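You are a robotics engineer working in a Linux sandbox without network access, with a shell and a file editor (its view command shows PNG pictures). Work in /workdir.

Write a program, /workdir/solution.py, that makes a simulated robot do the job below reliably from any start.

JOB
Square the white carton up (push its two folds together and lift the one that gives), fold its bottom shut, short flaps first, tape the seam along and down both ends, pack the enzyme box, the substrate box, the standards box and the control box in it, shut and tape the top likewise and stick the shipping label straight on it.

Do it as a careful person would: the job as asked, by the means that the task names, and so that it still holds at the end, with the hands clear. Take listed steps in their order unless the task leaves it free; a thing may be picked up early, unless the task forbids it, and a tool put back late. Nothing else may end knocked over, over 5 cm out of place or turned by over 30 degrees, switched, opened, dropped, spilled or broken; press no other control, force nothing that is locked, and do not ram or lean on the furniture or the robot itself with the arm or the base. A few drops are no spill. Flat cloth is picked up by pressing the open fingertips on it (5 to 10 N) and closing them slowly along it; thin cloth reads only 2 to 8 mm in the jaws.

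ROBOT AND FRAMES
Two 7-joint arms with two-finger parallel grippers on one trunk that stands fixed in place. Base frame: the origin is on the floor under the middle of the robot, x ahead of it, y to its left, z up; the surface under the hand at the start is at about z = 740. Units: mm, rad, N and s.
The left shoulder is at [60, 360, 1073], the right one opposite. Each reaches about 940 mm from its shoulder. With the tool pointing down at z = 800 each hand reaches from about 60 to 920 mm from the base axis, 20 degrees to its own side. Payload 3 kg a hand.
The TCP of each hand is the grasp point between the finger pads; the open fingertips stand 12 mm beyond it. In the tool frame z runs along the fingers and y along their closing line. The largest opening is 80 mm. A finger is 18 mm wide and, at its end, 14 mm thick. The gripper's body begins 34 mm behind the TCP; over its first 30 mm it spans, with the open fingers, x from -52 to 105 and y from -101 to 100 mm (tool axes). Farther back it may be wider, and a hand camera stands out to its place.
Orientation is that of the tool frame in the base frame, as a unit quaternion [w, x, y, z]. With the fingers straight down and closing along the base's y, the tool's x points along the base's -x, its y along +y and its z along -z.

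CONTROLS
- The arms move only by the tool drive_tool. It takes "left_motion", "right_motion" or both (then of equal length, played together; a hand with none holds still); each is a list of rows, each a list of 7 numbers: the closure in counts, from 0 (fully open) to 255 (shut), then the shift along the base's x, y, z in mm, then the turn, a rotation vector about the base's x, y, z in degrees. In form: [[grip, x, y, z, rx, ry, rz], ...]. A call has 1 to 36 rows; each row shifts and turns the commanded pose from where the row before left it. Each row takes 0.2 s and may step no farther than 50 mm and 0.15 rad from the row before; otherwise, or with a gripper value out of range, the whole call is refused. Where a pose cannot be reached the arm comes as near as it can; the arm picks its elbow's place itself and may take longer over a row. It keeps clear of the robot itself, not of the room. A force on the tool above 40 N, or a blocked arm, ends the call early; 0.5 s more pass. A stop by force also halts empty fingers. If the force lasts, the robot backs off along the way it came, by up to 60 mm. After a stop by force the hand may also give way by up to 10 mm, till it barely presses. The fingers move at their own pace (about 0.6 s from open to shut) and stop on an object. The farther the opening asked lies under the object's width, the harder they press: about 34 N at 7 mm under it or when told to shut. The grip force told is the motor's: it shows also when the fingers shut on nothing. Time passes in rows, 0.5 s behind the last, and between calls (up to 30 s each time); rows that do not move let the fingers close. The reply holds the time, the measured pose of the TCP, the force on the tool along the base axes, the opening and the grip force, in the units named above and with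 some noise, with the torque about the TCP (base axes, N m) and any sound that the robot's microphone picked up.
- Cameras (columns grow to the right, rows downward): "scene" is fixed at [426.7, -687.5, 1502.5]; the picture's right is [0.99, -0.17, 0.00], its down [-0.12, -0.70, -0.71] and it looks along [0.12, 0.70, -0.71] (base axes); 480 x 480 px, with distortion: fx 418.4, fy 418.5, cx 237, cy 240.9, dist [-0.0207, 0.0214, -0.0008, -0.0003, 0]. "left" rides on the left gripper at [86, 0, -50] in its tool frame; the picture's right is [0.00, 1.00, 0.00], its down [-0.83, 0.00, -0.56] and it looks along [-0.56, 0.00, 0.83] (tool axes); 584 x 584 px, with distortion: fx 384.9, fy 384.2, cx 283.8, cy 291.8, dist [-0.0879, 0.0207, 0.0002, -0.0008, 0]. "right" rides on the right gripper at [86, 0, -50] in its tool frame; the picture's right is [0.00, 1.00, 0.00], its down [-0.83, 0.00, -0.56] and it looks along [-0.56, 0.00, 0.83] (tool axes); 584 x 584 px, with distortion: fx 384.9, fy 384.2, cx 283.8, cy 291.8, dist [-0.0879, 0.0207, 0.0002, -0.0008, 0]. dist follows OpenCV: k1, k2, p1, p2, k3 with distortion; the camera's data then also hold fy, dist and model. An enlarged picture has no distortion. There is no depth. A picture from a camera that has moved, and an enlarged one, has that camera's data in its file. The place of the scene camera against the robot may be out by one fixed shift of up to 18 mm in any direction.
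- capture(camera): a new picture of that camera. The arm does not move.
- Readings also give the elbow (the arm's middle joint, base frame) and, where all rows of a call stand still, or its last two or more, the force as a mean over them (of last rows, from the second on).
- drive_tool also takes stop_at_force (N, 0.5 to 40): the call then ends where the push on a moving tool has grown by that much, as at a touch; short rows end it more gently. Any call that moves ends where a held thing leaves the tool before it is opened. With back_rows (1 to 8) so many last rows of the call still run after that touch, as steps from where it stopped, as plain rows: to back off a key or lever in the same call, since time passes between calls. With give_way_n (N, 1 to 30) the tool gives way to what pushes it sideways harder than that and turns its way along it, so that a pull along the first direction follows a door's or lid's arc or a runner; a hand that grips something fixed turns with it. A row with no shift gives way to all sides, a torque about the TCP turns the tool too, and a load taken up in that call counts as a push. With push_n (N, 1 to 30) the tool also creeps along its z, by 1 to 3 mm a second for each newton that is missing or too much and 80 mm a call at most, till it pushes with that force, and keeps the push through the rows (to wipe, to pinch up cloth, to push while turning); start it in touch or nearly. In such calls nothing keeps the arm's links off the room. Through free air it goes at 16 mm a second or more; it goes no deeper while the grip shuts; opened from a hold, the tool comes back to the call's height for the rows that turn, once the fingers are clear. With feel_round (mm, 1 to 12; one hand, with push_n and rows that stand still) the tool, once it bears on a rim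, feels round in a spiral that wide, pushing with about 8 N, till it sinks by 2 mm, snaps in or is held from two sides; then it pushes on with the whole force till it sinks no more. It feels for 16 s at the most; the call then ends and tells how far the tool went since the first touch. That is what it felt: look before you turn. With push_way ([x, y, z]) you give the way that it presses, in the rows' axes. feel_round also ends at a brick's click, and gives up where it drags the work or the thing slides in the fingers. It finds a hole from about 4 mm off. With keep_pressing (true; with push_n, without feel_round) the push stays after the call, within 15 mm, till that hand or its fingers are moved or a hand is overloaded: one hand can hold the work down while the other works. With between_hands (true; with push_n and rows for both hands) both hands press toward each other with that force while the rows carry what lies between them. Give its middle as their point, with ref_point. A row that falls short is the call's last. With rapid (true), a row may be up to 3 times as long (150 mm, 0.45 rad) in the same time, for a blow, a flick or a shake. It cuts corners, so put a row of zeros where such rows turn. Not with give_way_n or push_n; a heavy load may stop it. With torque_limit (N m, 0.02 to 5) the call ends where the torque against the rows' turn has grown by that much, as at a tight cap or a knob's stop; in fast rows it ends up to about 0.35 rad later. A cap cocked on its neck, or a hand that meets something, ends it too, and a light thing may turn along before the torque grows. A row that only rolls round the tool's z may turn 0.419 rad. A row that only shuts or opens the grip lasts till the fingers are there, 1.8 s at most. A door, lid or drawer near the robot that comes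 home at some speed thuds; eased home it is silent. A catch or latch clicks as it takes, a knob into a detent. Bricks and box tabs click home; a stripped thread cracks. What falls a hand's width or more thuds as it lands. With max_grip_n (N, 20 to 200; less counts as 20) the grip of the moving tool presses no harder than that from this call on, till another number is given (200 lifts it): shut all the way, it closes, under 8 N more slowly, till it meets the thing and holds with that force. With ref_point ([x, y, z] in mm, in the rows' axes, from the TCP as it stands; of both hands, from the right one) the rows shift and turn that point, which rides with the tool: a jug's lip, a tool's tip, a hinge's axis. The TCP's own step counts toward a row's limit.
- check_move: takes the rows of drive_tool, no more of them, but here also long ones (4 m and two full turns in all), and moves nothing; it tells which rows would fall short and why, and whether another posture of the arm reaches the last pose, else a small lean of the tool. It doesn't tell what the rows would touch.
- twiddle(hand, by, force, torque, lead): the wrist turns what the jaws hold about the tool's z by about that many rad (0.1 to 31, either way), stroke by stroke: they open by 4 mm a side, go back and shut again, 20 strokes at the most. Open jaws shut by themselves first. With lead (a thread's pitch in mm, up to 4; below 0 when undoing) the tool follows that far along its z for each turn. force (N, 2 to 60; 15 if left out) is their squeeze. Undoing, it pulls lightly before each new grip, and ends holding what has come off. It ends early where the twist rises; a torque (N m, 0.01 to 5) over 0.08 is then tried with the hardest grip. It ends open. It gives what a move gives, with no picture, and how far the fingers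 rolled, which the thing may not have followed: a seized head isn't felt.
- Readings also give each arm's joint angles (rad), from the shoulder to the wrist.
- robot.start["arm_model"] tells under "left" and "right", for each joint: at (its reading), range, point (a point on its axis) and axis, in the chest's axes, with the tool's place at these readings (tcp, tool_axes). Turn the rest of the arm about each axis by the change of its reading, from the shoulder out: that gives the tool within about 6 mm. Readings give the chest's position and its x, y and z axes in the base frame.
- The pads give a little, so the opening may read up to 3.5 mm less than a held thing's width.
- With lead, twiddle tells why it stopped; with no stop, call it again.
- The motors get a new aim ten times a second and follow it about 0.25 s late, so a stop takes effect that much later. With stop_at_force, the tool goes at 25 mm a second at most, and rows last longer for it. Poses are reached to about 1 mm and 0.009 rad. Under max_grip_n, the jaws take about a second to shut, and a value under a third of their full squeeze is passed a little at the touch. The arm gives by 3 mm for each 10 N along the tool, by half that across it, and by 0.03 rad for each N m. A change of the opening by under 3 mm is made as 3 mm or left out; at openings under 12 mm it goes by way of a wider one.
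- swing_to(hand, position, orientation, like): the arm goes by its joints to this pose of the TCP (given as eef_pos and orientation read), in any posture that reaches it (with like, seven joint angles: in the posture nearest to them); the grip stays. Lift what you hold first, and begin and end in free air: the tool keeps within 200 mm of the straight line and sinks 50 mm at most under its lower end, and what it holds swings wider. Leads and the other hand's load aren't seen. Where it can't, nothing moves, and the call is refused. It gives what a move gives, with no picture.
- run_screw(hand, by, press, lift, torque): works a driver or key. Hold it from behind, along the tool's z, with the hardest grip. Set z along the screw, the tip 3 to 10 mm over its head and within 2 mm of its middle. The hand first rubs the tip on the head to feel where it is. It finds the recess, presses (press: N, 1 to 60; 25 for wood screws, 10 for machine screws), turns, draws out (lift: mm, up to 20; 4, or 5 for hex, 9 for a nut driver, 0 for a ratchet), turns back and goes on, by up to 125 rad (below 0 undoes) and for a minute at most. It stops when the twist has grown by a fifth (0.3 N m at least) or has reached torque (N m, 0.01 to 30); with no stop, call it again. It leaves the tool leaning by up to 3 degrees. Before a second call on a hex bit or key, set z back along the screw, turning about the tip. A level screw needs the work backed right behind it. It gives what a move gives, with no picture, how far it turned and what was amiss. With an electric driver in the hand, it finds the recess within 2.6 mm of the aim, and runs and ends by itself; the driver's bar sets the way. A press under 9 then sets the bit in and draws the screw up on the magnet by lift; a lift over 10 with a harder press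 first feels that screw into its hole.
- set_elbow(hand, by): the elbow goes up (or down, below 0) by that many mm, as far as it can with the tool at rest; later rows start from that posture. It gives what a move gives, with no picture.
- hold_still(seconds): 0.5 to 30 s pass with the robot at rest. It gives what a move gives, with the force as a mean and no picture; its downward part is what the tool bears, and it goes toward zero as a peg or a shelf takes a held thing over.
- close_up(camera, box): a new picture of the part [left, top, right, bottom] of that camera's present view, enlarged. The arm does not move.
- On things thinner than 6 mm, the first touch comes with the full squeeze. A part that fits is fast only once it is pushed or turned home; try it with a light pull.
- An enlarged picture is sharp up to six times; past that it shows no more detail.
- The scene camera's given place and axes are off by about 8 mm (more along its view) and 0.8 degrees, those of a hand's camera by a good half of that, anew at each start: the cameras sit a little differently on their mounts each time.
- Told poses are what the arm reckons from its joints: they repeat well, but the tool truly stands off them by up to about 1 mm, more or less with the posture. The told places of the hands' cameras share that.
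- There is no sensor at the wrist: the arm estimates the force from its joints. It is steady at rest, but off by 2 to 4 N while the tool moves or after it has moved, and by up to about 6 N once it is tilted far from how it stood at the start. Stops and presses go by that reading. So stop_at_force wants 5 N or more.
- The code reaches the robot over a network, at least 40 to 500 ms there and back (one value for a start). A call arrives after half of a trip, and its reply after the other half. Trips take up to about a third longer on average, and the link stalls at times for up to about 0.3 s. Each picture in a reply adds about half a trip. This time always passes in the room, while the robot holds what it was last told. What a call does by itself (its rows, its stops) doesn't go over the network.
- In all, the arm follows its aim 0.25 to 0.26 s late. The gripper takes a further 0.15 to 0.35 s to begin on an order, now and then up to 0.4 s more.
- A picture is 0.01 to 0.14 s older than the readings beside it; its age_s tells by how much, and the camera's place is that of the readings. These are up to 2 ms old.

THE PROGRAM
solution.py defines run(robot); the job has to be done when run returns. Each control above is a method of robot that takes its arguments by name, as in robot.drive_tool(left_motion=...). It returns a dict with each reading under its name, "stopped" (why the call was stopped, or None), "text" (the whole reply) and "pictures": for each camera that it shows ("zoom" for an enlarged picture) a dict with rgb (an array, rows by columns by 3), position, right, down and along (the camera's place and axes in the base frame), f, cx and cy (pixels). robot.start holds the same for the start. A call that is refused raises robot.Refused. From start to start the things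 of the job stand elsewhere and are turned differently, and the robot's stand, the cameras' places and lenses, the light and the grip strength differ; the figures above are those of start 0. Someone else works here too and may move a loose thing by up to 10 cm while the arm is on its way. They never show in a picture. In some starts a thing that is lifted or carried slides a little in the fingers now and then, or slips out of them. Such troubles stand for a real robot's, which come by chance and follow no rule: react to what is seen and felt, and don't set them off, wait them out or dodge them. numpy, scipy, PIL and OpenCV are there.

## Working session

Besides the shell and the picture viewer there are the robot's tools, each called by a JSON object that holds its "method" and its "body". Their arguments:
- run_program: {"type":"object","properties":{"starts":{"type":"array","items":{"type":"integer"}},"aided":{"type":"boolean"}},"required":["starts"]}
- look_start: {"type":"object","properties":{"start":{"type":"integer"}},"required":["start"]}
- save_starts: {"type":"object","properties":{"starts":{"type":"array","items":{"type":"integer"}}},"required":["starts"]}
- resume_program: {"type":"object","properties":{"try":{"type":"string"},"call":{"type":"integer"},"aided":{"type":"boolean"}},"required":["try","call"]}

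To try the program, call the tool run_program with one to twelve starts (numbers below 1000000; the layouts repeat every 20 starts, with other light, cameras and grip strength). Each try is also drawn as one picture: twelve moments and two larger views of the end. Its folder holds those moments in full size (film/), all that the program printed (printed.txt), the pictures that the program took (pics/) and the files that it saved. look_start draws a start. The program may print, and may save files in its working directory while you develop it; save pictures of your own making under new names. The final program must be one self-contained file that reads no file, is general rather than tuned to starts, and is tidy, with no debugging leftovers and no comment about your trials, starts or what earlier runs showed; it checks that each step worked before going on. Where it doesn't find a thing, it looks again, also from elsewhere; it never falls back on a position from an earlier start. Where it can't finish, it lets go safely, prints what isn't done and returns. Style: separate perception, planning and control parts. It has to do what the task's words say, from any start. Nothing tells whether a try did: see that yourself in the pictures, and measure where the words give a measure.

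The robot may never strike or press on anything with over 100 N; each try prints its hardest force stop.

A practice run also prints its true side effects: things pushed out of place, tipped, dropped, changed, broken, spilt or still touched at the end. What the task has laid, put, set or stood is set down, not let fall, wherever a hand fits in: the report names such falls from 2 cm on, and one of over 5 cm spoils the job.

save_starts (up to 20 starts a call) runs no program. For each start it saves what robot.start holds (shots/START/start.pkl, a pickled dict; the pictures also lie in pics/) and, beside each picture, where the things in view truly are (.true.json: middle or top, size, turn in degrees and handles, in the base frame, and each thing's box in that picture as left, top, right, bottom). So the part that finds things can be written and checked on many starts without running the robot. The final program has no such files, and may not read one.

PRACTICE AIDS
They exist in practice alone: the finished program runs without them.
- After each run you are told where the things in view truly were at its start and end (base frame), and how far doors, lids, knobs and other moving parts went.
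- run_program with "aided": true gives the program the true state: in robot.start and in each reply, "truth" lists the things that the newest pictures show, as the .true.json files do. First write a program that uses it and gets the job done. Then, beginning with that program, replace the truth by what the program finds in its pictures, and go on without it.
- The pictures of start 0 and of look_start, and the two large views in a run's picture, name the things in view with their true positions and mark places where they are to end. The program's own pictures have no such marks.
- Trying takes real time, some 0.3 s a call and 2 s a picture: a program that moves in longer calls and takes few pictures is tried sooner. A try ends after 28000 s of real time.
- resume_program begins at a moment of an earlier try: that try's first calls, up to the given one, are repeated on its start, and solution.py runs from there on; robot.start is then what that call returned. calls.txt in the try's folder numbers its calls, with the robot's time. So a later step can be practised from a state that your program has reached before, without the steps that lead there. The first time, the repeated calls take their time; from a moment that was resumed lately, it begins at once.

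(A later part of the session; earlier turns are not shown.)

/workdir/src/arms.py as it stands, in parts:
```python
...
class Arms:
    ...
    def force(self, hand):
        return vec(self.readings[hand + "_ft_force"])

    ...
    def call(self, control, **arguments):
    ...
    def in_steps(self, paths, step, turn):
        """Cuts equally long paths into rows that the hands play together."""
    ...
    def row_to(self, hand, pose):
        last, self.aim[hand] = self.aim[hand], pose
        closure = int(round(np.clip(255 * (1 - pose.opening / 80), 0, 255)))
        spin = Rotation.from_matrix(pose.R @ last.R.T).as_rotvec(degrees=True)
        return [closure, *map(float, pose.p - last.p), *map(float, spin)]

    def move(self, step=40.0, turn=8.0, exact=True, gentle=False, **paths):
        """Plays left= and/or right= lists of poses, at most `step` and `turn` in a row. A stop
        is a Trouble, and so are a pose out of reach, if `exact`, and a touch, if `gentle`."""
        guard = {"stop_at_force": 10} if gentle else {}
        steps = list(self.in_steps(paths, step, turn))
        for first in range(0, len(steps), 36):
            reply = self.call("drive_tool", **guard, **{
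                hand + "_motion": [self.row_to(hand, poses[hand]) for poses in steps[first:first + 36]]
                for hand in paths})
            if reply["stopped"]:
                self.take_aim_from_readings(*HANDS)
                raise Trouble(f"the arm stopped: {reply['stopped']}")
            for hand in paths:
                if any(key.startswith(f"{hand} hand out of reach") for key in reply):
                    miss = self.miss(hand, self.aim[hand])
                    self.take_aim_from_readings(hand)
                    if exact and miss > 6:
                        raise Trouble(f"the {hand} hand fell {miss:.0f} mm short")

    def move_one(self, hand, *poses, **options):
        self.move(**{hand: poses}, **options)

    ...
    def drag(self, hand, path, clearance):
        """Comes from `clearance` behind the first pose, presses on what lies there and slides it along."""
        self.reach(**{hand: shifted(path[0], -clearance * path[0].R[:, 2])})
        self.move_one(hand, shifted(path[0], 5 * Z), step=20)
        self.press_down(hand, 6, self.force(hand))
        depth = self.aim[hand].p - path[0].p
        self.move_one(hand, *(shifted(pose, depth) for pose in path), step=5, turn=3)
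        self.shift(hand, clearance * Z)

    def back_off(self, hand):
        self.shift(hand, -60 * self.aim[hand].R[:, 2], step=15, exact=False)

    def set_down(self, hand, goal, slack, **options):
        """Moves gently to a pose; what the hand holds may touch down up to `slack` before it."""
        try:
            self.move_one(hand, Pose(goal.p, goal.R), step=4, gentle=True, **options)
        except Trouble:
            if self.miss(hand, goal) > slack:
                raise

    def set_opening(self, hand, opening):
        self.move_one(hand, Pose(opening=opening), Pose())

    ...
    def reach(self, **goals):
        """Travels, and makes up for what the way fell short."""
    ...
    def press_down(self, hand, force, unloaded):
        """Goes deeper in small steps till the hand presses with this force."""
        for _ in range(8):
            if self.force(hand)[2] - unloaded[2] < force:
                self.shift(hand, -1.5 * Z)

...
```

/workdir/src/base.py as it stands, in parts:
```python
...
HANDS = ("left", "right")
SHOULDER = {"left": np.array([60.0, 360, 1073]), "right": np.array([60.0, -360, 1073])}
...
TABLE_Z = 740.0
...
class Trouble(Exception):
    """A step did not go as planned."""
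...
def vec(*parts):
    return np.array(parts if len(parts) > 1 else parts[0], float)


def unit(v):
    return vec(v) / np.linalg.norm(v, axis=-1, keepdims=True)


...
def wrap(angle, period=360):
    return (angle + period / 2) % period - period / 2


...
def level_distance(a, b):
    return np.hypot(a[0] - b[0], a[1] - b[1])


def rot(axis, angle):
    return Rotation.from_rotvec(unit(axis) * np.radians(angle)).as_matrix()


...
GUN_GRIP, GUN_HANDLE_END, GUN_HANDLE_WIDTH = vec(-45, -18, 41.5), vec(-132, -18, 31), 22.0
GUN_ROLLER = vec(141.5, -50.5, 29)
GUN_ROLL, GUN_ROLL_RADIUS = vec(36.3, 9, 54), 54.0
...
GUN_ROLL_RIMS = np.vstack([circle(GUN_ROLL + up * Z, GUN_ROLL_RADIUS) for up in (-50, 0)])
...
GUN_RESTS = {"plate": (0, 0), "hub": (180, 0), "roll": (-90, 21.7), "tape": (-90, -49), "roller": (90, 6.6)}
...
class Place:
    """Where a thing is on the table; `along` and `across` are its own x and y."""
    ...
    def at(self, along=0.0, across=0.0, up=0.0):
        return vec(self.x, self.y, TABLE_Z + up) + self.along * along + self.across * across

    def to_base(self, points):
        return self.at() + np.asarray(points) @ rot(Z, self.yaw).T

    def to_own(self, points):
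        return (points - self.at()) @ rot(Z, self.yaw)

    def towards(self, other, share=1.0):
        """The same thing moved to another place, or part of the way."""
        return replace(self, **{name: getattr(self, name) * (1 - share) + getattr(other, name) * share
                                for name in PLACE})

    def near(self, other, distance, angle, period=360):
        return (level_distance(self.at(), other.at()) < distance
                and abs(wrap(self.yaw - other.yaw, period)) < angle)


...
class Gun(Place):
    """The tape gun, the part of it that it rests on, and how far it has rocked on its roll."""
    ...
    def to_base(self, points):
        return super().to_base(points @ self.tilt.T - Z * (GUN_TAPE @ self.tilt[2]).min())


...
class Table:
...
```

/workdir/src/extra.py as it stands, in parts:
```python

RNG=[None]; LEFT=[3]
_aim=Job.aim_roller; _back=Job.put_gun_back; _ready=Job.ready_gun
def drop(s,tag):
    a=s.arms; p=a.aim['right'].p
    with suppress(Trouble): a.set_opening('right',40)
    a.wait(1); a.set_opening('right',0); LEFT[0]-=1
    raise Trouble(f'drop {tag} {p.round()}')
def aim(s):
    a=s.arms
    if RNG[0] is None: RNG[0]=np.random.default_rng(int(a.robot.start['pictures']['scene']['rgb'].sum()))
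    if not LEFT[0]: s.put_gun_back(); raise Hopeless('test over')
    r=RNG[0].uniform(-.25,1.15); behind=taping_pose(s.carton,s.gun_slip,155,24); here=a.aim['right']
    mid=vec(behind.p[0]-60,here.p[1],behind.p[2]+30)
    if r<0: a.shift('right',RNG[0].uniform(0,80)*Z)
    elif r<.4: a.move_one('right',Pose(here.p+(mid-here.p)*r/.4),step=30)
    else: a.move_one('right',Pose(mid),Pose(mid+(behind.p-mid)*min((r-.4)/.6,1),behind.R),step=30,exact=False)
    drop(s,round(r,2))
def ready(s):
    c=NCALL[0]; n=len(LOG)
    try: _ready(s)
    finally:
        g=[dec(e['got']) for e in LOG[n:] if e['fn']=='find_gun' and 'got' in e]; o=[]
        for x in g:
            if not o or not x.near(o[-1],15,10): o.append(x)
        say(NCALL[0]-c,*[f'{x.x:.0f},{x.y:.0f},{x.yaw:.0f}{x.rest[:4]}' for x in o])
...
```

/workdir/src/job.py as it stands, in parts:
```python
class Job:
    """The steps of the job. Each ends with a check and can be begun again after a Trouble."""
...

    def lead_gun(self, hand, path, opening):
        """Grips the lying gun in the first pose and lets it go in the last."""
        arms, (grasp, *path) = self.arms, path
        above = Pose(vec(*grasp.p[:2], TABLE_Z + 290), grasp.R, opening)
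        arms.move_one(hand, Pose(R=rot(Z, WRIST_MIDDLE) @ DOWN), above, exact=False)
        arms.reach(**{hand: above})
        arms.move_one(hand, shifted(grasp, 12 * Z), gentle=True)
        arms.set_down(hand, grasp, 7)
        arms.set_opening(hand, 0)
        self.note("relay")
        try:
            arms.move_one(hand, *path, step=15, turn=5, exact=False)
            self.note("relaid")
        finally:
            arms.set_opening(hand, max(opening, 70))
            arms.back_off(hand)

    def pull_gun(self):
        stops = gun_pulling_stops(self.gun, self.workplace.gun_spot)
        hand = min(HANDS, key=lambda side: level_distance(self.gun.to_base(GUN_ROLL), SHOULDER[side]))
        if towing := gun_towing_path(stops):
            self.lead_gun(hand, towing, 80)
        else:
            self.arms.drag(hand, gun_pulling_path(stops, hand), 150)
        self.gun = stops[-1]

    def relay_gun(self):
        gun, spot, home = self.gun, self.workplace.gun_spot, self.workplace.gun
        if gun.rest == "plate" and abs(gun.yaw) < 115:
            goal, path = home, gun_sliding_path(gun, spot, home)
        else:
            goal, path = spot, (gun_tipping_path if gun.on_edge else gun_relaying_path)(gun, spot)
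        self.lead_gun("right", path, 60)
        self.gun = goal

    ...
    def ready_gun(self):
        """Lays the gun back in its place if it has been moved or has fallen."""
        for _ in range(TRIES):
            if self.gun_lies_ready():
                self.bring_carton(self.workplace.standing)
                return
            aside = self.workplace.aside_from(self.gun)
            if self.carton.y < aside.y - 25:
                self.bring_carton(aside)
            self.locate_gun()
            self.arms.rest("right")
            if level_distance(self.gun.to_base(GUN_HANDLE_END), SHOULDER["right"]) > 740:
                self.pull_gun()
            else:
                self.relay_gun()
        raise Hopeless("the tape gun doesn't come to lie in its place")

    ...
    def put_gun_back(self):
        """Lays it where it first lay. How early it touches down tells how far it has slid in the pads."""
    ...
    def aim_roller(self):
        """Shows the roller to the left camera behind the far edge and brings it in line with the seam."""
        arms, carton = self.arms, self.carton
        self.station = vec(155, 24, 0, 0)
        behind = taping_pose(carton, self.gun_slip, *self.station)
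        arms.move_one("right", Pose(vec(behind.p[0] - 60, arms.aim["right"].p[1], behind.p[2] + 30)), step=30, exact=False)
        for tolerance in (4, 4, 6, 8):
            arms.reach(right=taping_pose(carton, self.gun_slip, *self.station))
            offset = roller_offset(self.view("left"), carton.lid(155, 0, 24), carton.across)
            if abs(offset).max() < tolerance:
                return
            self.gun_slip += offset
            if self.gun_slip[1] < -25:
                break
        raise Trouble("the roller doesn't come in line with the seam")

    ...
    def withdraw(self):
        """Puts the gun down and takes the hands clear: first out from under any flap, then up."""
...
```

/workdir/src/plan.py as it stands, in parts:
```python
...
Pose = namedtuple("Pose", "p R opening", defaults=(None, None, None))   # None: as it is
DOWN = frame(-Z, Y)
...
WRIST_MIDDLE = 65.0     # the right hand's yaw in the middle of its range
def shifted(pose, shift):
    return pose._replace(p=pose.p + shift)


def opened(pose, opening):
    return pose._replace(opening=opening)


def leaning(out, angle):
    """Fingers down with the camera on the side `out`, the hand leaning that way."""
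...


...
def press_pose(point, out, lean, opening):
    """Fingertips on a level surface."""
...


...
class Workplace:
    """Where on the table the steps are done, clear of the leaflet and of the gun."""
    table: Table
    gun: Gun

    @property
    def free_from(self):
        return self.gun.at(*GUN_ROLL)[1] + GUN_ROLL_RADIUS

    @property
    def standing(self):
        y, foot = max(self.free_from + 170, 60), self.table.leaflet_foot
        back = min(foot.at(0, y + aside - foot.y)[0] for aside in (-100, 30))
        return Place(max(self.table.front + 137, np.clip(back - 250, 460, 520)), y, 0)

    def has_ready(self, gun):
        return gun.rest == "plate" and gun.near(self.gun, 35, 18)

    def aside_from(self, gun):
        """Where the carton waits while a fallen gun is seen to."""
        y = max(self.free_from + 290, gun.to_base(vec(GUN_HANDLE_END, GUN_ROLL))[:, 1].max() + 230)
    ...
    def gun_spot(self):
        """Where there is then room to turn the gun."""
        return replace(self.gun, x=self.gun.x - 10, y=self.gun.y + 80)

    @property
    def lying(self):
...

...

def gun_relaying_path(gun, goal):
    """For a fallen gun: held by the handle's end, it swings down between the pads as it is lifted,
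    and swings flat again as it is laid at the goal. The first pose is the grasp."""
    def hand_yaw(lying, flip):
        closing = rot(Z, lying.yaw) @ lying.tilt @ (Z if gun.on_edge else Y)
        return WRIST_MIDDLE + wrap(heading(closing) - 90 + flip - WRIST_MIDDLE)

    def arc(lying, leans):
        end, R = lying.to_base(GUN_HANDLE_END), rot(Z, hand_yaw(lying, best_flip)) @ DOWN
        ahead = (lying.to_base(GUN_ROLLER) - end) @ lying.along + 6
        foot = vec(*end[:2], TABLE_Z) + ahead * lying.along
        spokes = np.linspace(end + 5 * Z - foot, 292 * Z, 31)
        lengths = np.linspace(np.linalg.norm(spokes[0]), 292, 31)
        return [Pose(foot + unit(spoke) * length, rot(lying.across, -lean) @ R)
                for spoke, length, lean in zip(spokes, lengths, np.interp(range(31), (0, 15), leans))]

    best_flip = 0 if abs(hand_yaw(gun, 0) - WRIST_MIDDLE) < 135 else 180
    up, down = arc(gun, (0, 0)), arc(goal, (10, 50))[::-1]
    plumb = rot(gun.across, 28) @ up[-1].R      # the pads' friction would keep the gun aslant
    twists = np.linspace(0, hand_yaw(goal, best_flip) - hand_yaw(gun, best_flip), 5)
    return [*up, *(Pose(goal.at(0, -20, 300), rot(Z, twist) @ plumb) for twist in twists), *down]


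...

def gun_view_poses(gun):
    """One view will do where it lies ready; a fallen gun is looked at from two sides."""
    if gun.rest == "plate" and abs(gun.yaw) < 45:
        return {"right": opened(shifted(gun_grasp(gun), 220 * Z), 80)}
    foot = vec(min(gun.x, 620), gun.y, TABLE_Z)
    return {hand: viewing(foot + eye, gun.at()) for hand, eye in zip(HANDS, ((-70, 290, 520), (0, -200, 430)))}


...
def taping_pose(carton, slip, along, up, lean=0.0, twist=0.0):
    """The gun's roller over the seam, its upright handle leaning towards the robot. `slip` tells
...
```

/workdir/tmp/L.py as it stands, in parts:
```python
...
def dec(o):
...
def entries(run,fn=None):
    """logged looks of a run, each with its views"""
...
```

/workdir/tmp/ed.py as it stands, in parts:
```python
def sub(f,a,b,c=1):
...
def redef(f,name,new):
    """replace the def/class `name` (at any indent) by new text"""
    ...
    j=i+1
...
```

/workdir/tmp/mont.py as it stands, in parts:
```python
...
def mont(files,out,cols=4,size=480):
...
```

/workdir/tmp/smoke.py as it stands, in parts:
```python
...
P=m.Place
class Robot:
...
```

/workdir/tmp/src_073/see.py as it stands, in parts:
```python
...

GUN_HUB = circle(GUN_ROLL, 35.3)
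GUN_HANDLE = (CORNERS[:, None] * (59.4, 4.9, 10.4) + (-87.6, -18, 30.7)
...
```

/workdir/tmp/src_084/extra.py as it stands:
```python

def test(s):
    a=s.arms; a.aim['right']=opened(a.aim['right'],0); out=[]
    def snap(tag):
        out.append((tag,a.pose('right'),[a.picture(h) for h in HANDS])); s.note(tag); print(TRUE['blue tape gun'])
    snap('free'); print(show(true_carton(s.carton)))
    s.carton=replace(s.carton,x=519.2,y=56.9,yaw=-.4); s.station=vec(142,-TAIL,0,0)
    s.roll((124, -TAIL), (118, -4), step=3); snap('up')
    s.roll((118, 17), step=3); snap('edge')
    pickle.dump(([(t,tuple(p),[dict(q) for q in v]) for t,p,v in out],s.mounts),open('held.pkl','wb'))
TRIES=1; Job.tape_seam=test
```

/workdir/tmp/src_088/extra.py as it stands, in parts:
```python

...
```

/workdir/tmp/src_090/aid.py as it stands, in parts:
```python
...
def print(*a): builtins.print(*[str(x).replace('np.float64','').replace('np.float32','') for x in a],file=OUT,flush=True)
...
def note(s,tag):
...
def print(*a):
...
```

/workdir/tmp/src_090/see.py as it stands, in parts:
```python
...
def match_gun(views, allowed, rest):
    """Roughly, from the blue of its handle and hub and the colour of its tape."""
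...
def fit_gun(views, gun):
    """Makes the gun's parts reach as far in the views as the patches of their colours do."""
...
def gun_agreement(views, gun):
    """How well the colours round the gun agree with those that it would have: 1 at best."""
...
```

View /workdir/tmp/m1.jpg

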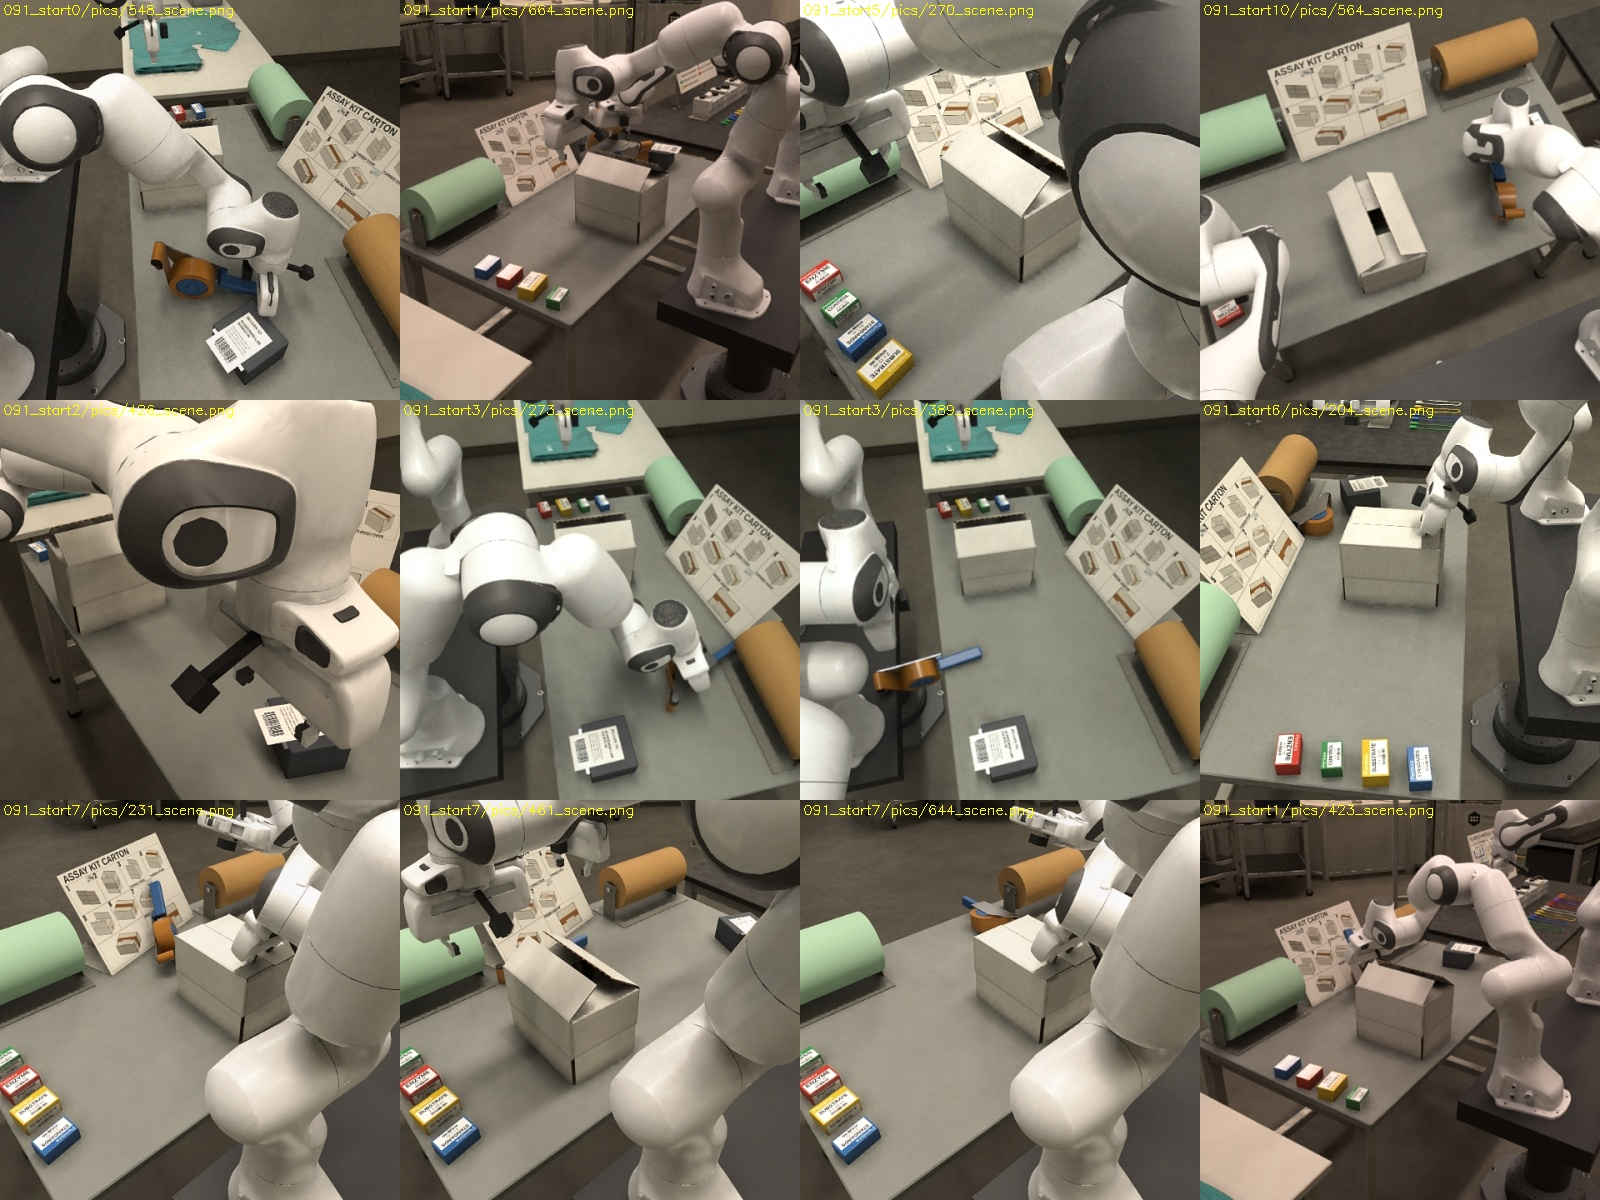

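```bash
cd /workdir; grep -n "def find_table" -A32 src/see.py | tail -22; cat tmp/S.py | head -5; python3 - <<'E'
exec(open('/workdir/tmp/L.py').read())
seen={}
for d in sorted(glob.glob('/workdir/runs/0[89]*_start*')):
    try: m=pickle.load(open(d+'/log.pkl','rb'))['marks']['tape1']
    except: continue
    k=int(d.split('start')[1])%20
    try: w=dec(m['state']['workplace'])
    except Exception as e: continue
    seen[k]=(w,m['true'])
for k in sorted(seen):
    w,T=seen[k]; t=T['leaflet']; c=w.standing; L=Place(*t['centre'][:2],t['yaw']+90); f=w.table.leaflet_foot
    own=[L.to_own(c.at(a+60,b)) for a,b in((148,-165),(148,-100),(155,27))]
    roll=[v for n,v in T.items() if 'roll' in n or 'paper' in n]
    print(k,round(w.table.front),'gun',round(w.gun.x),round(w.gun.y),'c',round(c.x),round(c.y),'foot',L.to_own(f.at())[:2].round(),round(f.yaw-L.yaw),[o[:2].round().astype(int).tolist() for o in own])
print(t,[(n,v['centre'],v['size']) for n,v in T.items() if not n.startswith('white') and 'box' not in n],w.table)
E
```

```text
199-
200-def slab(origin, axes, *spans):
201-    """A cuboid as its three half edges and its middle, in columns."""
202-    axes, spans = np.transpose(axes), vec(spans)
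203-    return np.column_stack([axes * np.ptp(spans, axis=1) / 2, origin + axes @ spans.mean(1)])
204-
205-
206-class Outline:
207-    """Points on those edges of a thing's slabs that a view shows."""
208-
209-    def __init__(self, view, slabs):
210-        inverse = np.linalg.inv(slabs[:, :, :3])
211-        eyes = np.einsum("sij,sj->si", inverse, view.eye - slabs[:, :, 3])
212-        marks = []
213-        for index, axis, a, b in itertools.product(range(len(slabs)), range(3), (1, -1), (1, -1)):
214-            sizes = 2 * np.linalg.norm(slabs[index, :, :3], axis=0)
215-            faces_shown = int(a * eyes[index, axis - 2] > 1) + int(b * eyes[index, axis - 1] > 1)
216-            if faces_shown == 1 or faces_shown == 2 and sizes.min() > 10:
217-                marks += [(index, axis, *(t, a, b, t, a, b)[3 - axis:6 - axis], 1)
218-                          for t in np.linspace(-1, 1, 6 + int(sizes[axis] / 9))[1:-1]]
219-        marks = vec(marks)
220-        self.view, self.index, self.own = view, marks[:, 0].astype(int), marks[:, 2:]
import json,glob,pickle,time,sys,os
exec(open('/workdir/src/base.py').read()); exec(compile(open('/workdir/src/see.py').read(),'/workdir/src/see.py','exec')); exec(open('/workdir/src/plan.py').read())
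np.set_printoptions(precision=2,suppress=True,linewidth=200)
def pic(f): d=json.load(open(f[:-3]+'json')); d['rgb']=cv2.imread(f)[...,::-1].copy(); d['file']=f; return d
def sdir(i): return glob.glob(f'/workdir/runs/03[012]_start{i}')[0]
0 352 gun 680 -195 c 520 60 foot [-93.  -2.] 1 [[-231, -141], [-230, -76], [-221, 51]]
1 300 gun 485 -157 c 460 73 foot [-95.   4.] 0 [[-109, -220], [-122, -156], [-142, -30]]
2 452 gun 644 -131 c 589 100 foot [-93.  -1.] -1 [[-171, -173], [-170, -108], [-161, 19]]
3 304 gun 567 -292 c 520 60 foot [-94.   1.] -1 [[-175, -67], [-174, -2], [-165, 125]]
4 352 gun 590 -286 c 520 60 foot [-95.  -1.] 0 [[-179, -70], [-179, -5], [-172, 122]]
5 252 gun 435 -294 c 489 60 foot [-94.  -5.] 0 [[-143, -56], [-141, 9], [-129, 136]]
6 300 gun 539 -142 c 494 87 foot [-96.  -2.] 0 [[-126, -212], [-137, -148], [-152, -22]]
7 248 gun 480 -205 c 462 60 foot [-97.  -3.] 1 [[-136, -160], [-137, -95], [-133, 32]]
8 404 gun 612 -183 c 541 60 foot [-94.   0.] 1 [[-188, -122], [-180, -57], [-158, 68]]
9 400 gun 655 -242 c 537 60 foot [-92.   1.] 1 [[-257, -95], [-259, -30], [-254, 98]]
10 352 gun 607 -280 c 520 60 foot [-92.   1.] 0 [[-236, -119], [-234, -54], [-223, 73]]
11 352 gun 552 -256 c 520 60 foot [-96.  -4.] 1 [[-226, -114], [-223, -49], [-209, 77]]
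12 400 gun 664 -335 c 537 60 foot [-93.  -1.] -1 [[-142, -86], [-140, -21], [-131, 106]]
13 300 gun 568 -162 c 520 66 foot [-95.   1.] 1 [[-171, -218], [-167, -154], [-154, -27]]
14 352 gun 558 -214 c 520 60 foot [-93.   2.] 0 [[-221, -155], [-221, -90], [-214, 37]]
15 300 gun 507 -314 c 520 60 foot [-95.  -2.] 0 [[-171, -55], [-171, 10], [-164, 137]]
16 304 gun 611 -289 c 520 60 foot [-93.  -1.] 0 [[-162, -47], [-167, 17], [-168, 145]]
17 404 gun 623 -317 c 541 60 foot [-94.  -4.] 0 [[-172, -40], [-174, 25], [-171, 152]]
18 352 gun 575 -187 c 520 60 foot [-94.   2.] 0 [[-224, -168], [-227, -103], [-224, 24]]
19 300 gun 557 -200 c 508 60 foot [-93.  -3.] 0 [[-149, -173], [-144, -108], [-129, 18]]
{'name': 'leaflet', 'centre': [853.0, 78.0, 873.0], 'size': [420.0, 193.0, 265.0], 'yaw': -86.0, 'tilt': 0, 'foot_top_z': [740.0, 1005.0]} [('shipping label', [519.0, -377.0, 815.0], [76.0, 114.0, 0.0]), ('blue tape gun', [557.0, -201.0, 769.0], [307.0, 125.0, 58.0]), ('label feeder', [539.0, -393.0, 777.0], [120.0, 118.0, 75.0]), ('leaflet', [853.0, 78.0, 873.0], [420.0, 193.0, 265.0])] Table(front=np.float64(300.0), left=np.float64(652.0), leaflet_foot=Place(x=np.float64(760.0), y=np.float64(68.0), yaw=4))
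```

```bash
cd /workdir && python3 - <<'E'
exec(open('/workdir/tmp/ed.py').read())
s=open('/workdir/src/plan.py').read()
a=s.index('def gun_relaying_path'); b=s.index('def gun_view_poses')
s=s[:a]+'''def gun_carrying_path(carton):
    """Round the carton to its far wall, low, so that the gun wouldn't fall far."""
    return [shifted(taping_pose(carton, (0, 0), along, height - carton.rim), across * carton.across)
            for along, across, height in ((60, -165, 38), (148, -135, 50), (148, -135, 50), (150, 0, 75))]


def gun_hold(gun):
    """Where a fallen gun is gripped: by its handle, or if it is on edge by what is uppermost."""
    if gun.on_edge:
        return max(gun.to_base(GUN_EXTREMES), key=lambda point: point[2])
    return gun.to_base(GUN_GRIP - 11 * Z) + 11 * Z


def gun_sliding_path(gun, spot, goal):
    """To the left and to the spot, round, and from there to the goal. The hand takes hold the way
    round, and turns the way round, that the wrist's range allows."""
    choices = [wrap(vec(gun.yaw, goal.yaw) + flip - WRIST_MIDDLE) for flip in (0, 180)]
    first, last = min(choices, key=lambda yaws: abs(yaws).max())
    turned = gun.yaw + last - first
    stops = [gun, replace(gun, y=max(gun.y, spot.y)), replace(gun, x=spot.x, y=spot.y),
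             replace(gun, x=spot.x, y=spot.y, yaw=turned), replace(gun, x=goal.x, y=goal.y, yaw=turned)]
    places = [start.towards(end, share) for start, end in itertools.pairwise(stops) for share in np.linspace(0, 1, 12)]
    roll = rot(X, 0 if gun.on_edge else -7)
    return [Pose(gun_hold(place), roll @ rot(Z, WRIST_MIDDLE + first + place.yaw - gun.yaw) @ DOWN) for place in places]


def gun_tipping_path(gun, goal):
    """For a gun on edge: it is slid beside the goal and tilted till it will come down on its plate."""
    side = gun.tilt[1, 2]
    standing = Place(*goal.at(0, 40 * side)[:2], goal.yaw + side * gun.pitch)
    path = gun_sliding_path(gun, goal, standing)
    turns = [rot(standing.along, side * angle) for angle in range(0, 46, 3)]
    return path + [Pose(standing.at() + turn @ (path[-1].p - standing.at()), turn @ path[-1].R) for turn in turns]


def gun_overturning_path(gun, goal):
    """For a gun on its hub: held by the handle's end, it swings down between the pads as it is
    lifted, and on to its plate as it is laid at the goal. The hand leans against the pads' friction."""
    def arc(lying, flip, leans):
        end, R = lying.to_base(GUN_HANDLE_END), rot(Z, lying.yaw + flip) @ DOWN
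        foot = vec(*end[:2], TABLE_Z) + 280 * lying.along
        spokes = np.linspace(end + 5 * Z - foot, 292 * Z, 31)
        lengths = np.linspace(np.linalg.norm(spokes[0]), 292, 31)
        return [Pose(foot + unit(spoke) * length, rot(lying.across, -lean) @ R)
                for spoke, length, lean in zip(spokes, lengths, np.interp(range(31), (0, 15), leans))]

    return [*arc(gun, 180, (0, 35)), Pose(goal.at(0, -20, 300), DOWN), *arc(goal, 0, (10, 50))[::-1]]


def gun_recovery(workplace, gun):
    """The right hand's next path with a fallen gun, and how that is to lie after it."""
    spot = workplace.gun_spot
    reversed_ = replace(spot, yaw=-150, rest="hub")
    if gun.on_edge:
        return gun_tipping_path(gun, spot), spot
    if gun.rest == "hub" and gun.near(reversed_, 40, 25):
        return gun_overturning_path(gun, spot), spot
    goal = reversed_ if gun.rest == "hub" else workplace.gun
    return gun_sliding_path(gun, spot, goal), goal


def gun_pulling_stops(gun, spot):
    """The places through which a far gun is fetched: first straight towards the robot."""
    goal = replace(gun, x=min(spot.x, 560), y=np.clip(gun.y, spot.y - 20, spot.y + 40))
    return gun, replace(gun, x=min(gun.x, goal.x + 140), y=max(gun.y, goal.y)), goal


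def gun_pulling_path(stops, hand):
    """Fingertips on top of the roll, the hand leaning back for reach."""
    first = stops[0]
    out = unit((SHOULDER[hand] - first.at()) * (1, 1, 0))
    rims = first.to_base(GUN_ROLL_RIMS)
    top = vec(*rims.mean(0)[:2], rims[:, 2].max()) + 25 * out * (first.rest == "plate") + 4 * Z * (first.rest == "hub")
    return [press_pose(top + gun.at() - first.at(), out, 22, 12 if gun.on_edge else 50) for gun in stops]


def gun_towing_path(stops):
    """For a gun on edge with its roller ahead, which would only rock if its roll were pulled: the
    hand holds the roller if that stands up, or else the roll. None if the gun lies otherwise."""
    first, _, last = stops
    if first.rest not in ("roll", "tape") or first.along @ unit(last.at() - first.at()) < 0.4:
        return None
    hold, lean = (GUN_EXTREMES[0], 25) if first.pitch > -15 else (vec(30, -26, 27), 40)
    return [Pose(gun.to_base(hold), leaning(gun.along, lean)) for gun in stops]


'''+s[b:]
open('/workdir/src/plan.py','w').write(s)
sub('plan','''        return replace(self.gun, x=self.gun.x - 10, y=self.gun.y + 80)
''','''        return replace(self.gun, x=max(self.gun.x - 10, self.table.front + 160), y=self.gun.y + 80)

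    def has_room_at(self, point):
        """Whether the right hand can come down upright at this point."""
        ahead, aside, _ = self.table.leaflet_foot.to_own(point)
        return (level_distance(point, SHOULDER["right"]) < 740 and point[0] < self.table.front + 390
                and (ahead < -90 or abs(aside) > 315))
''')
sub('base','''    @property
    def tilt(self):
        roll, pitch = GUN_RESTS[self.rest]
        return rot(Y, -pitch - self.rock) @ rot(X, roll)
''','''    @property
    def pitch(self):
        return GUN_RESTS[self.rest][1] + self.rock

    @property
    def tilt(self):
        return rot(Y, -self.pitch) @ rot(X, GUN_RESTS[self.rest][0])
''')
sub('base','''GUN_HUB = circle''','''GUN_EXTREMES = vec(GUN_ROLLER - 2 * Z, GUN_HANDLE_END, (36, 48, 27))
GUN_HUB = circle''')
sub('arms','''        for first in range(0, len(steps), 36):
            reply = self.call("drive_tool", **guard, **{
                hand + "_motion": [self.row_to(hand, poses[hand]) for poses in steps[first:first + 36]]
                for hand in paths})
''','''        while steps:
            reply = self.call("drive_tool", **guard, **{
                hand + "_motion": [self.row_to(hand, poses[hand]) for poses in steps[:36]] for hand in paths})
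''')
sub('arms','''                        raise Trouble(f"the {hand} hand fell {miss:.0f} mm short")
''','''                        raise Trouble(f"the {hand} hand fell {miss:.0f} mm short")
            # A hand that fell short has farther to go to the next step.
            steps = list(self.in_steps({hand: [poses[hand] for poses in steps[36:]] for hand in paths}, 45, 8.5))
''')
sub('arms','''        self.reach(**{hand: shifted(path[0], -clearance * path[0].R[:, 2])})
        self.move_one(hand, shifted(path[0], 5 * Z), step=20)
        self.press_down(hand, 6, self.force(hand))
        depth = self.aim[hand].p - path[0].p
        self.move_one(hand, *(shifted(pose, depth) for pose in path), step=5, turn=3)
''','''        self.reach(**{hand: shifted(path[0], -clearance * path[0].R[:, 2])})
        self.move_one(hand, shifted(path[0], 20 * Z), step=20, exact=False)
        unloaded = self.force(hand)
        self.set_down(hand, shifted(path[0], 4 * Z), 20)
        self.press_down(hand, 6, unloaded)
        depth = self.aim[hand].p - path[0].p
        self.move_one(hand, *(shifted(pose, depth) for pose in path), step=5, turn=3, exact=False)
''')
redef('job','pull_gun','''    def pull_gun(self, stops):
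        hand = min(HANDS, key=lambda side: level_distance(self.gun.to_base(GUN_ROLL), SHOULDER[side]))
        if towing := gun_towing_path(stops):
            self.lead_gun(hand, towing)
        else:
            self.arms.drag(hand, gun_pulling_path(stops, hand), 150)
''')
redef('job','relay_gun','''    def shift_gun(self):
        """One move that brings a fallen gun nearer to lying ready."""
        workplace = self.workplace
        *_, goal = stops = gun_pulling_stops(self.gun, workplace.gun_spot)
        if workplace.has_room_at(gun_hold(self.gun)) or self.gun.near(goal, 40, 181):
            path, goal = gun_recovery(workplace, self.gun)
            self.lead_gun("right", path)
        else:
            self.pull_gun(stops)
        self.gun = goal
''')
sub('job','''            if level_distance(self.gun.to_base(GUN_HANDLE_END), SHOULDER["right"]) > 740:
                self.pull_gun()
            else:
                self.relay_gun()
''','''            self.shift_gun()
''')
redef('job','lead_gun','''    def lead_gun(self, hand, path):
        """Grips the fallen gun in the first pose and lets it go in the last."""
        arms, grasp = self.arms, opened(path[0], 80 if self.gun.on_edge else 60)
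        behind = shifted(grasp, -60 * grasp.R[:, 2])
        above = behind._replace(p=vec(*behind.p[:2], TABLE_Z + 300))
        arms.move_one(hand, Pose(R=rot(Z, WRIST_MIDDLE) @ DOWN), above, exact=False)
        arms.reach(**{hand: above})
        arms.move_one(hand, behind, gentle=True)
        arms.set_down(hand, grasp, 7)
        arms.set_opening(hand, 0)
        self.note("relay")
        try:
            arms.move_one(hand, *path, step=12, turn=5, exact=False)
            self.note("relaid")
        finally:
            arms.set_opening(hand, grasp.opening)
            arms.back_off(hand)
''')
sub('job','''        behind = taping_pose(carton, self.gun_slip, *self.station)
        arms.move_one("right", Pose(vec(behind.p[0] - 60, arms.aim["right"].p[1], behind.p[2] + 30)), step=30, exact=False)
''','''        arms.move_one("right", *gun_carrying_path(carton), step=20, exact=False)
        self.note("carried")
''')
E
grep -n "def match_gun" -A16 src/see.py; python3 - <<'E'
exec(open('/workdir/tmp/L.py').read())
m=pickle.load(open('/workdir/runs/091_start6/log.pkl','rb'))['marks']['tape1']; w=dec(m['state']['workplace'])
for i,e in enumerate(entries('091_start6','find_gun')):
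    if i==1:
        print(e['files'],e['true'])
        for r in GUN_RESTS:
            try:
                g=fit_gun(e['views'],match_gun(e['views'],w.table.holds,r)); print(g,gun_agreement(e['views'],g))
            except Trouble as t: print(r,t)
        os.system('python3 /workdir/tmp/mont.py /workdir/tmp/m1.jpg 5 320 '+' '.join(e['files'])); break
E
```

```text
436:def match_gun(views, allowed, rest):
437-    """Roughly, from the blue of its handle and hub and the colour of its tape."""
438-    blue, tape = np.linspace((-148, -18, 31), (-40, -18, 31), 60), circle(GUN_ROLL - 25 * Z, 46)
439-    if rest == "plate":
440-        blue = np.vstack([blue, circle(GUN_ROLL, 25)])
441-    marks, weights = np.vstack([blue, tape]), np.repeat(np.eye(2), (len(blue), len(tape)), axis=0)
442-
443-    def colours(view, pixels):
444-        return sample(np.dstack([view.coloured("gun"), view.coloured("tape")]), pixels)
445-
446-    place = best_match(views, 48, colours, lambda yaw: (Gun(0, 0, yaw, rest).to_base(marks) * (1, 1, 0), weights),
447-                       range(-180, 180, 4), lambda points: allowed(points) | allowed(points - 90 * X))
448-    return Gun(place.x, place.y, place.yaw, rest)
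449-
450-
451-def fit_gun(views, gun):
452-    """Makes the gun's parts reach as far in the views as the patches of their colours do."""
['/workdir/runs/091_start6/pics/196_right.png'] Gun(x=540.0, y=-142.0, yaw=-6.0, rest='plate', rock=0.0)
Gun(x=538.7792933124133, y=-141.20975546904785, yaw=-6.362384394901834, rest='plate', rock=0.0) 0.8624515904595937
Gun(x=532.8806481845517, y=-179.23208346155724, yaw=-7.235459099301998, rest='hub', rock=0.0) 0.265185771827421
Gun(x=532.2828728398239, y=-185.07031402292162, yaw=-3.3591555309855634, rest='roll', rock=0.0) 0.32405839678457415
Gun(x=540.6460157350692, y=-154.97398245773266, yaw=-33.461502680385024, rest='tape', rock=0.0) 0.25193795178055245
Gun(x=536.922399936018, y=-127.42215158501352, yaw=-4.996227075052234, rest='roller', rock=0.0) 0.4451651312049217
```

View /workdir/tmp/m1.jpg

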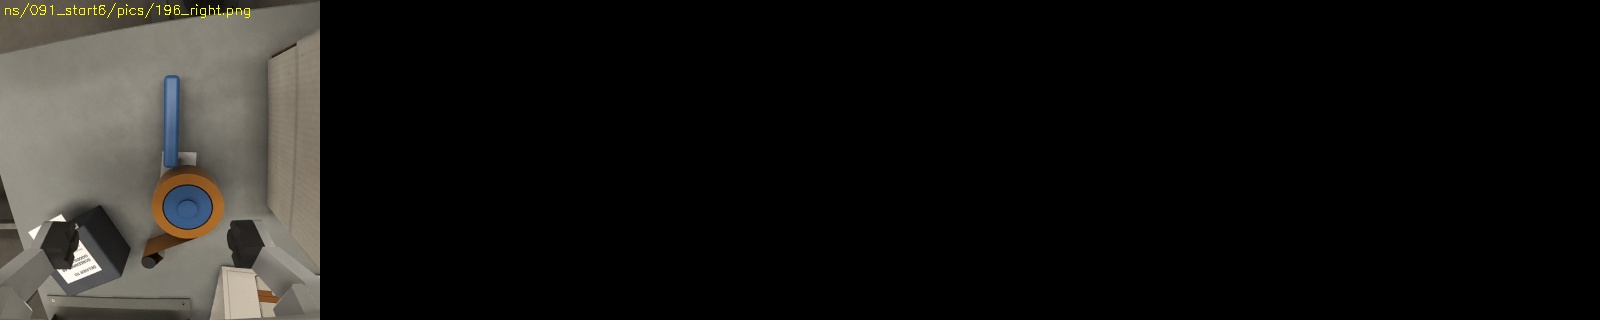

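```bash
cd /workdir && python3 - <<'E'
exec(open('/workdir/tmp/L.py').read())
m=pickle.load(open('/workdir/runs/091_start6/log.pkl','rb'))['marks']['tape1']; w=dec(m['state']['workplace'])
for i,e in enumerate(entries('091_start6','find_gun')):
    if i>1 and len(e['views'])>2:
        for r in GUN_RESTS:
            try:
                g0=match_gun(e['views'],w.table.holds,r); g=fit_gun(e['views'],g0); print(r,np.round([g0.x,g0.y,g0.yaw,g.x,g.y,g.yaw]),round(gun_agreement(e['views'],g),2))
            except Trouble as t: print(r,t)
        os.system('python3 /workdir/tmp/mont.py /workdir/tmp/m1.jpg 5 320 '+' '.join(e['files'])); break
E
```

```text
plate [ 796. -148. -152.  801. -147. -153.] 0.33
hub [ 880. -224.  -24.  822. -184.  -14.] 0.08
roll [ 868. -236.  -24.  883. -225.  -12.] 0.25
tape [ 712. -224.  -96.  718. -168.  -74.] 0.08
roller [ 892. -176.  -24.  763.  -89.  -66.] 0.1
```

View /workdir/tmp/m1.jpg

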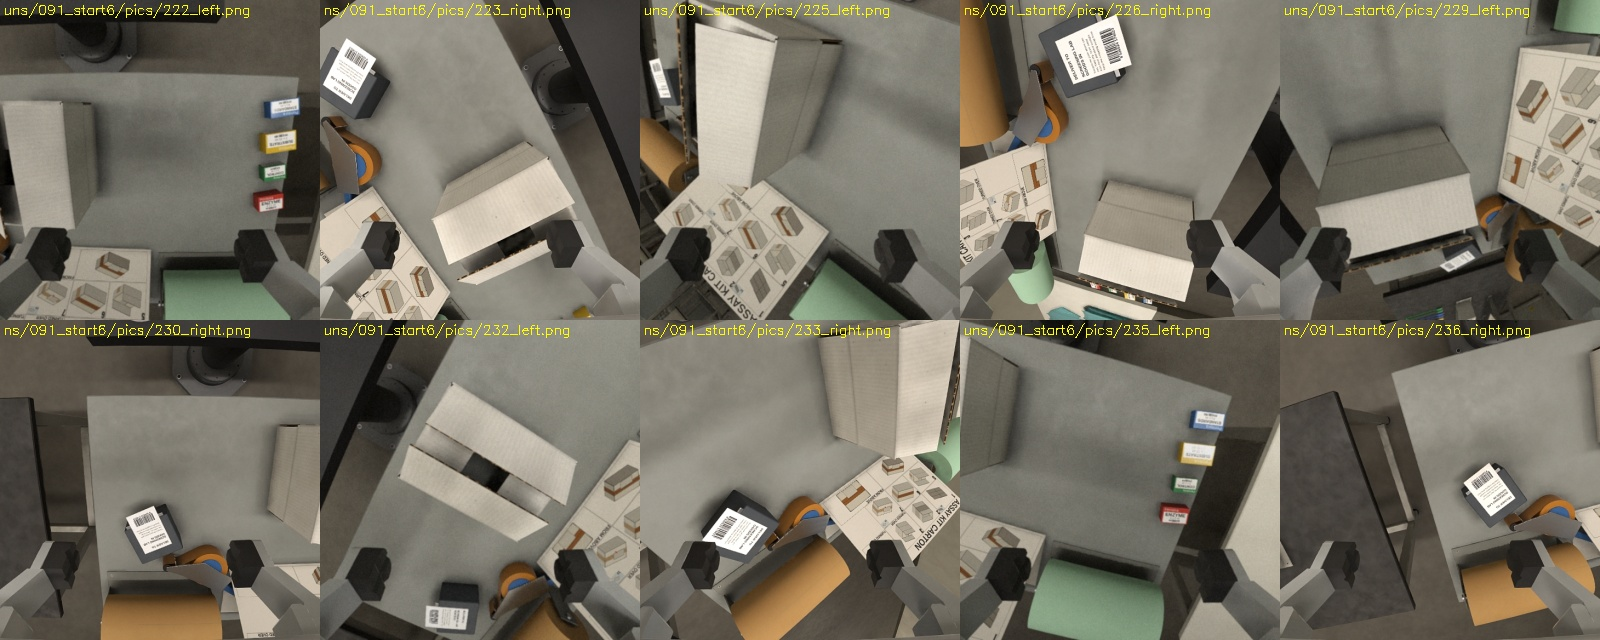

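```bash
cd /workdir && python3 - <<'E'
exec(open('/workdir/tmp/ed.py').read())
s=open('/workdir/src/extra.py').read()
a=s.index("    r=RNG[0].uniform"); b=s.index("    drop(s,round")
s=s[:a]+'''    r=RNG[0].uniform(0,1.1); way=list(a.in_steps({'right':[*gun_carrying_path(s.carton),taping_pose(s.carton,s.gun_slip,155,24)]},20,8))
    a.move_one('right',*[w['right'] for w in way[:1+int(r*len(way))]],step=21,exact=False)
'''+s[b:]
s=s.replace('LEFT=[3]','LEFT=[4]; TRIES=10').replace("if not LEFT[0]: s.put_gun_back();","if not LEFT[0]: _aim(s); s.withdraw();")
open('/workdir/src/extra.py','w').write(s)
E
cat > tmp/smoke_more.py <<'E'
if os.environ.get('GUNS'):
    for rest,yaw,x in [('plate',170,600),('plate',-100,600),('hub',60,600),('hub',-150,654),('roll',160,600),('tape',160,600),('tape',160,900),('roll',170,980),('roller',-20,600),('plate',30,950)]:
        r=Robot(); j=m.Job(r); j.workplace=m.Workplace(m.Table(400,550,P(790,0,0)),m.Gun(664,-334,0)); j.gun=m.Gun(x,-254,yaw,rest); j.shift_gun(); print(rest,yaw,x,j.gun,r.p['right'].round(),r.R['right'][:,2].round(2),r.n)
E
./b && GUNS=1 python3 tmp/smoke.py && ./b upto flip extra
```

```text
plate 170 600 Gun(x=664, y=-334, yaw=0, rest='plate', rock=0.0) [ 619. -345.  841.] [ 0.  -0.1 -1. ] 11
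plate -100 600 Gun(x=664, y=-334, yaw=0, rest='plate', rock=0.0) [ 619. -345.  841.] [ 0.  -0.1 -1. ] 10
hub 60 600 Gun(x=654, y=-254, yaw=-150, rest='hub', rock=0.0) [ 702. -240.  834.] [ 0.  -0.1 -1. ] 10
hub -150 654 Gun(x=560, y=np.int64(-254), yaw=-150, rest='hub', rock=0.0) [ 525. -264.  953.] [ 0.4  0.1 -0.9] 11
roll 160 600 Gun(x=654, y=-254, yaw=0, rest='plate', rock=0.0) [ 806. -291.  906.] [-0.3  0.7 -0.7] 11
tape 160 600 Gun(x=654, y=-254, yaw=0, rest='plate', rock=0.0) [ 485. -265.  945.] [ 0.5  0.5 -0.7] 11
tape 160 900 Gun(x=560, y=np.int64(-254), yaw=160, rest='tape', rock=0.0) [ 478. -253.  868.] [ 0.6 -0.2 -0.8] 9
roll 170 980 Gun(x=560, y=np.int64(-254), yaw=170, rest='roll', rock=0.0) [ 419. -257.  943.] [ 0.4 -0.1 -0.9] 10
roller -20 600 Gun(x=654, y=-254, yaw=0, rest='plate', rock=0.0) [ 695. -206.  871.] [-0.1 -0.7 -0.7] 10
plate 30 950 Gun(x=560, y=np.int64(-254), yaw=30, rest='plate', rock=0.0) [ 563. -231.  953.] [ 0.4  0.  -0.9] 13
smoke ok 557
```

```bash
cd /workdir && python3 - <<'E'
exec(open('/workdir/tmp/ed.py').read())
sub('plan','x=max(self.gun.x - 10, self.table.front + 160)','x=max(min(self.gun.x - 10, 560), self.table.front + 160)')
sub('plan','goal = replace(gun, x=min(spot.x, 560), y=','goal = replace(gun, x=spot.x, y=')
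E
./b && GUNS=1 python3 tmp/smoke.py | sed -n '4p;$p' && ./b upto flip extra
```

```text
hub -150 654 Gun(x=560, y=np.int64(-254), yaw=-150, rest='hub', rock=0.0) [ 525. -264.  953.] [ 0.4  0.1 -0.9] 11
smoke ok 557
```

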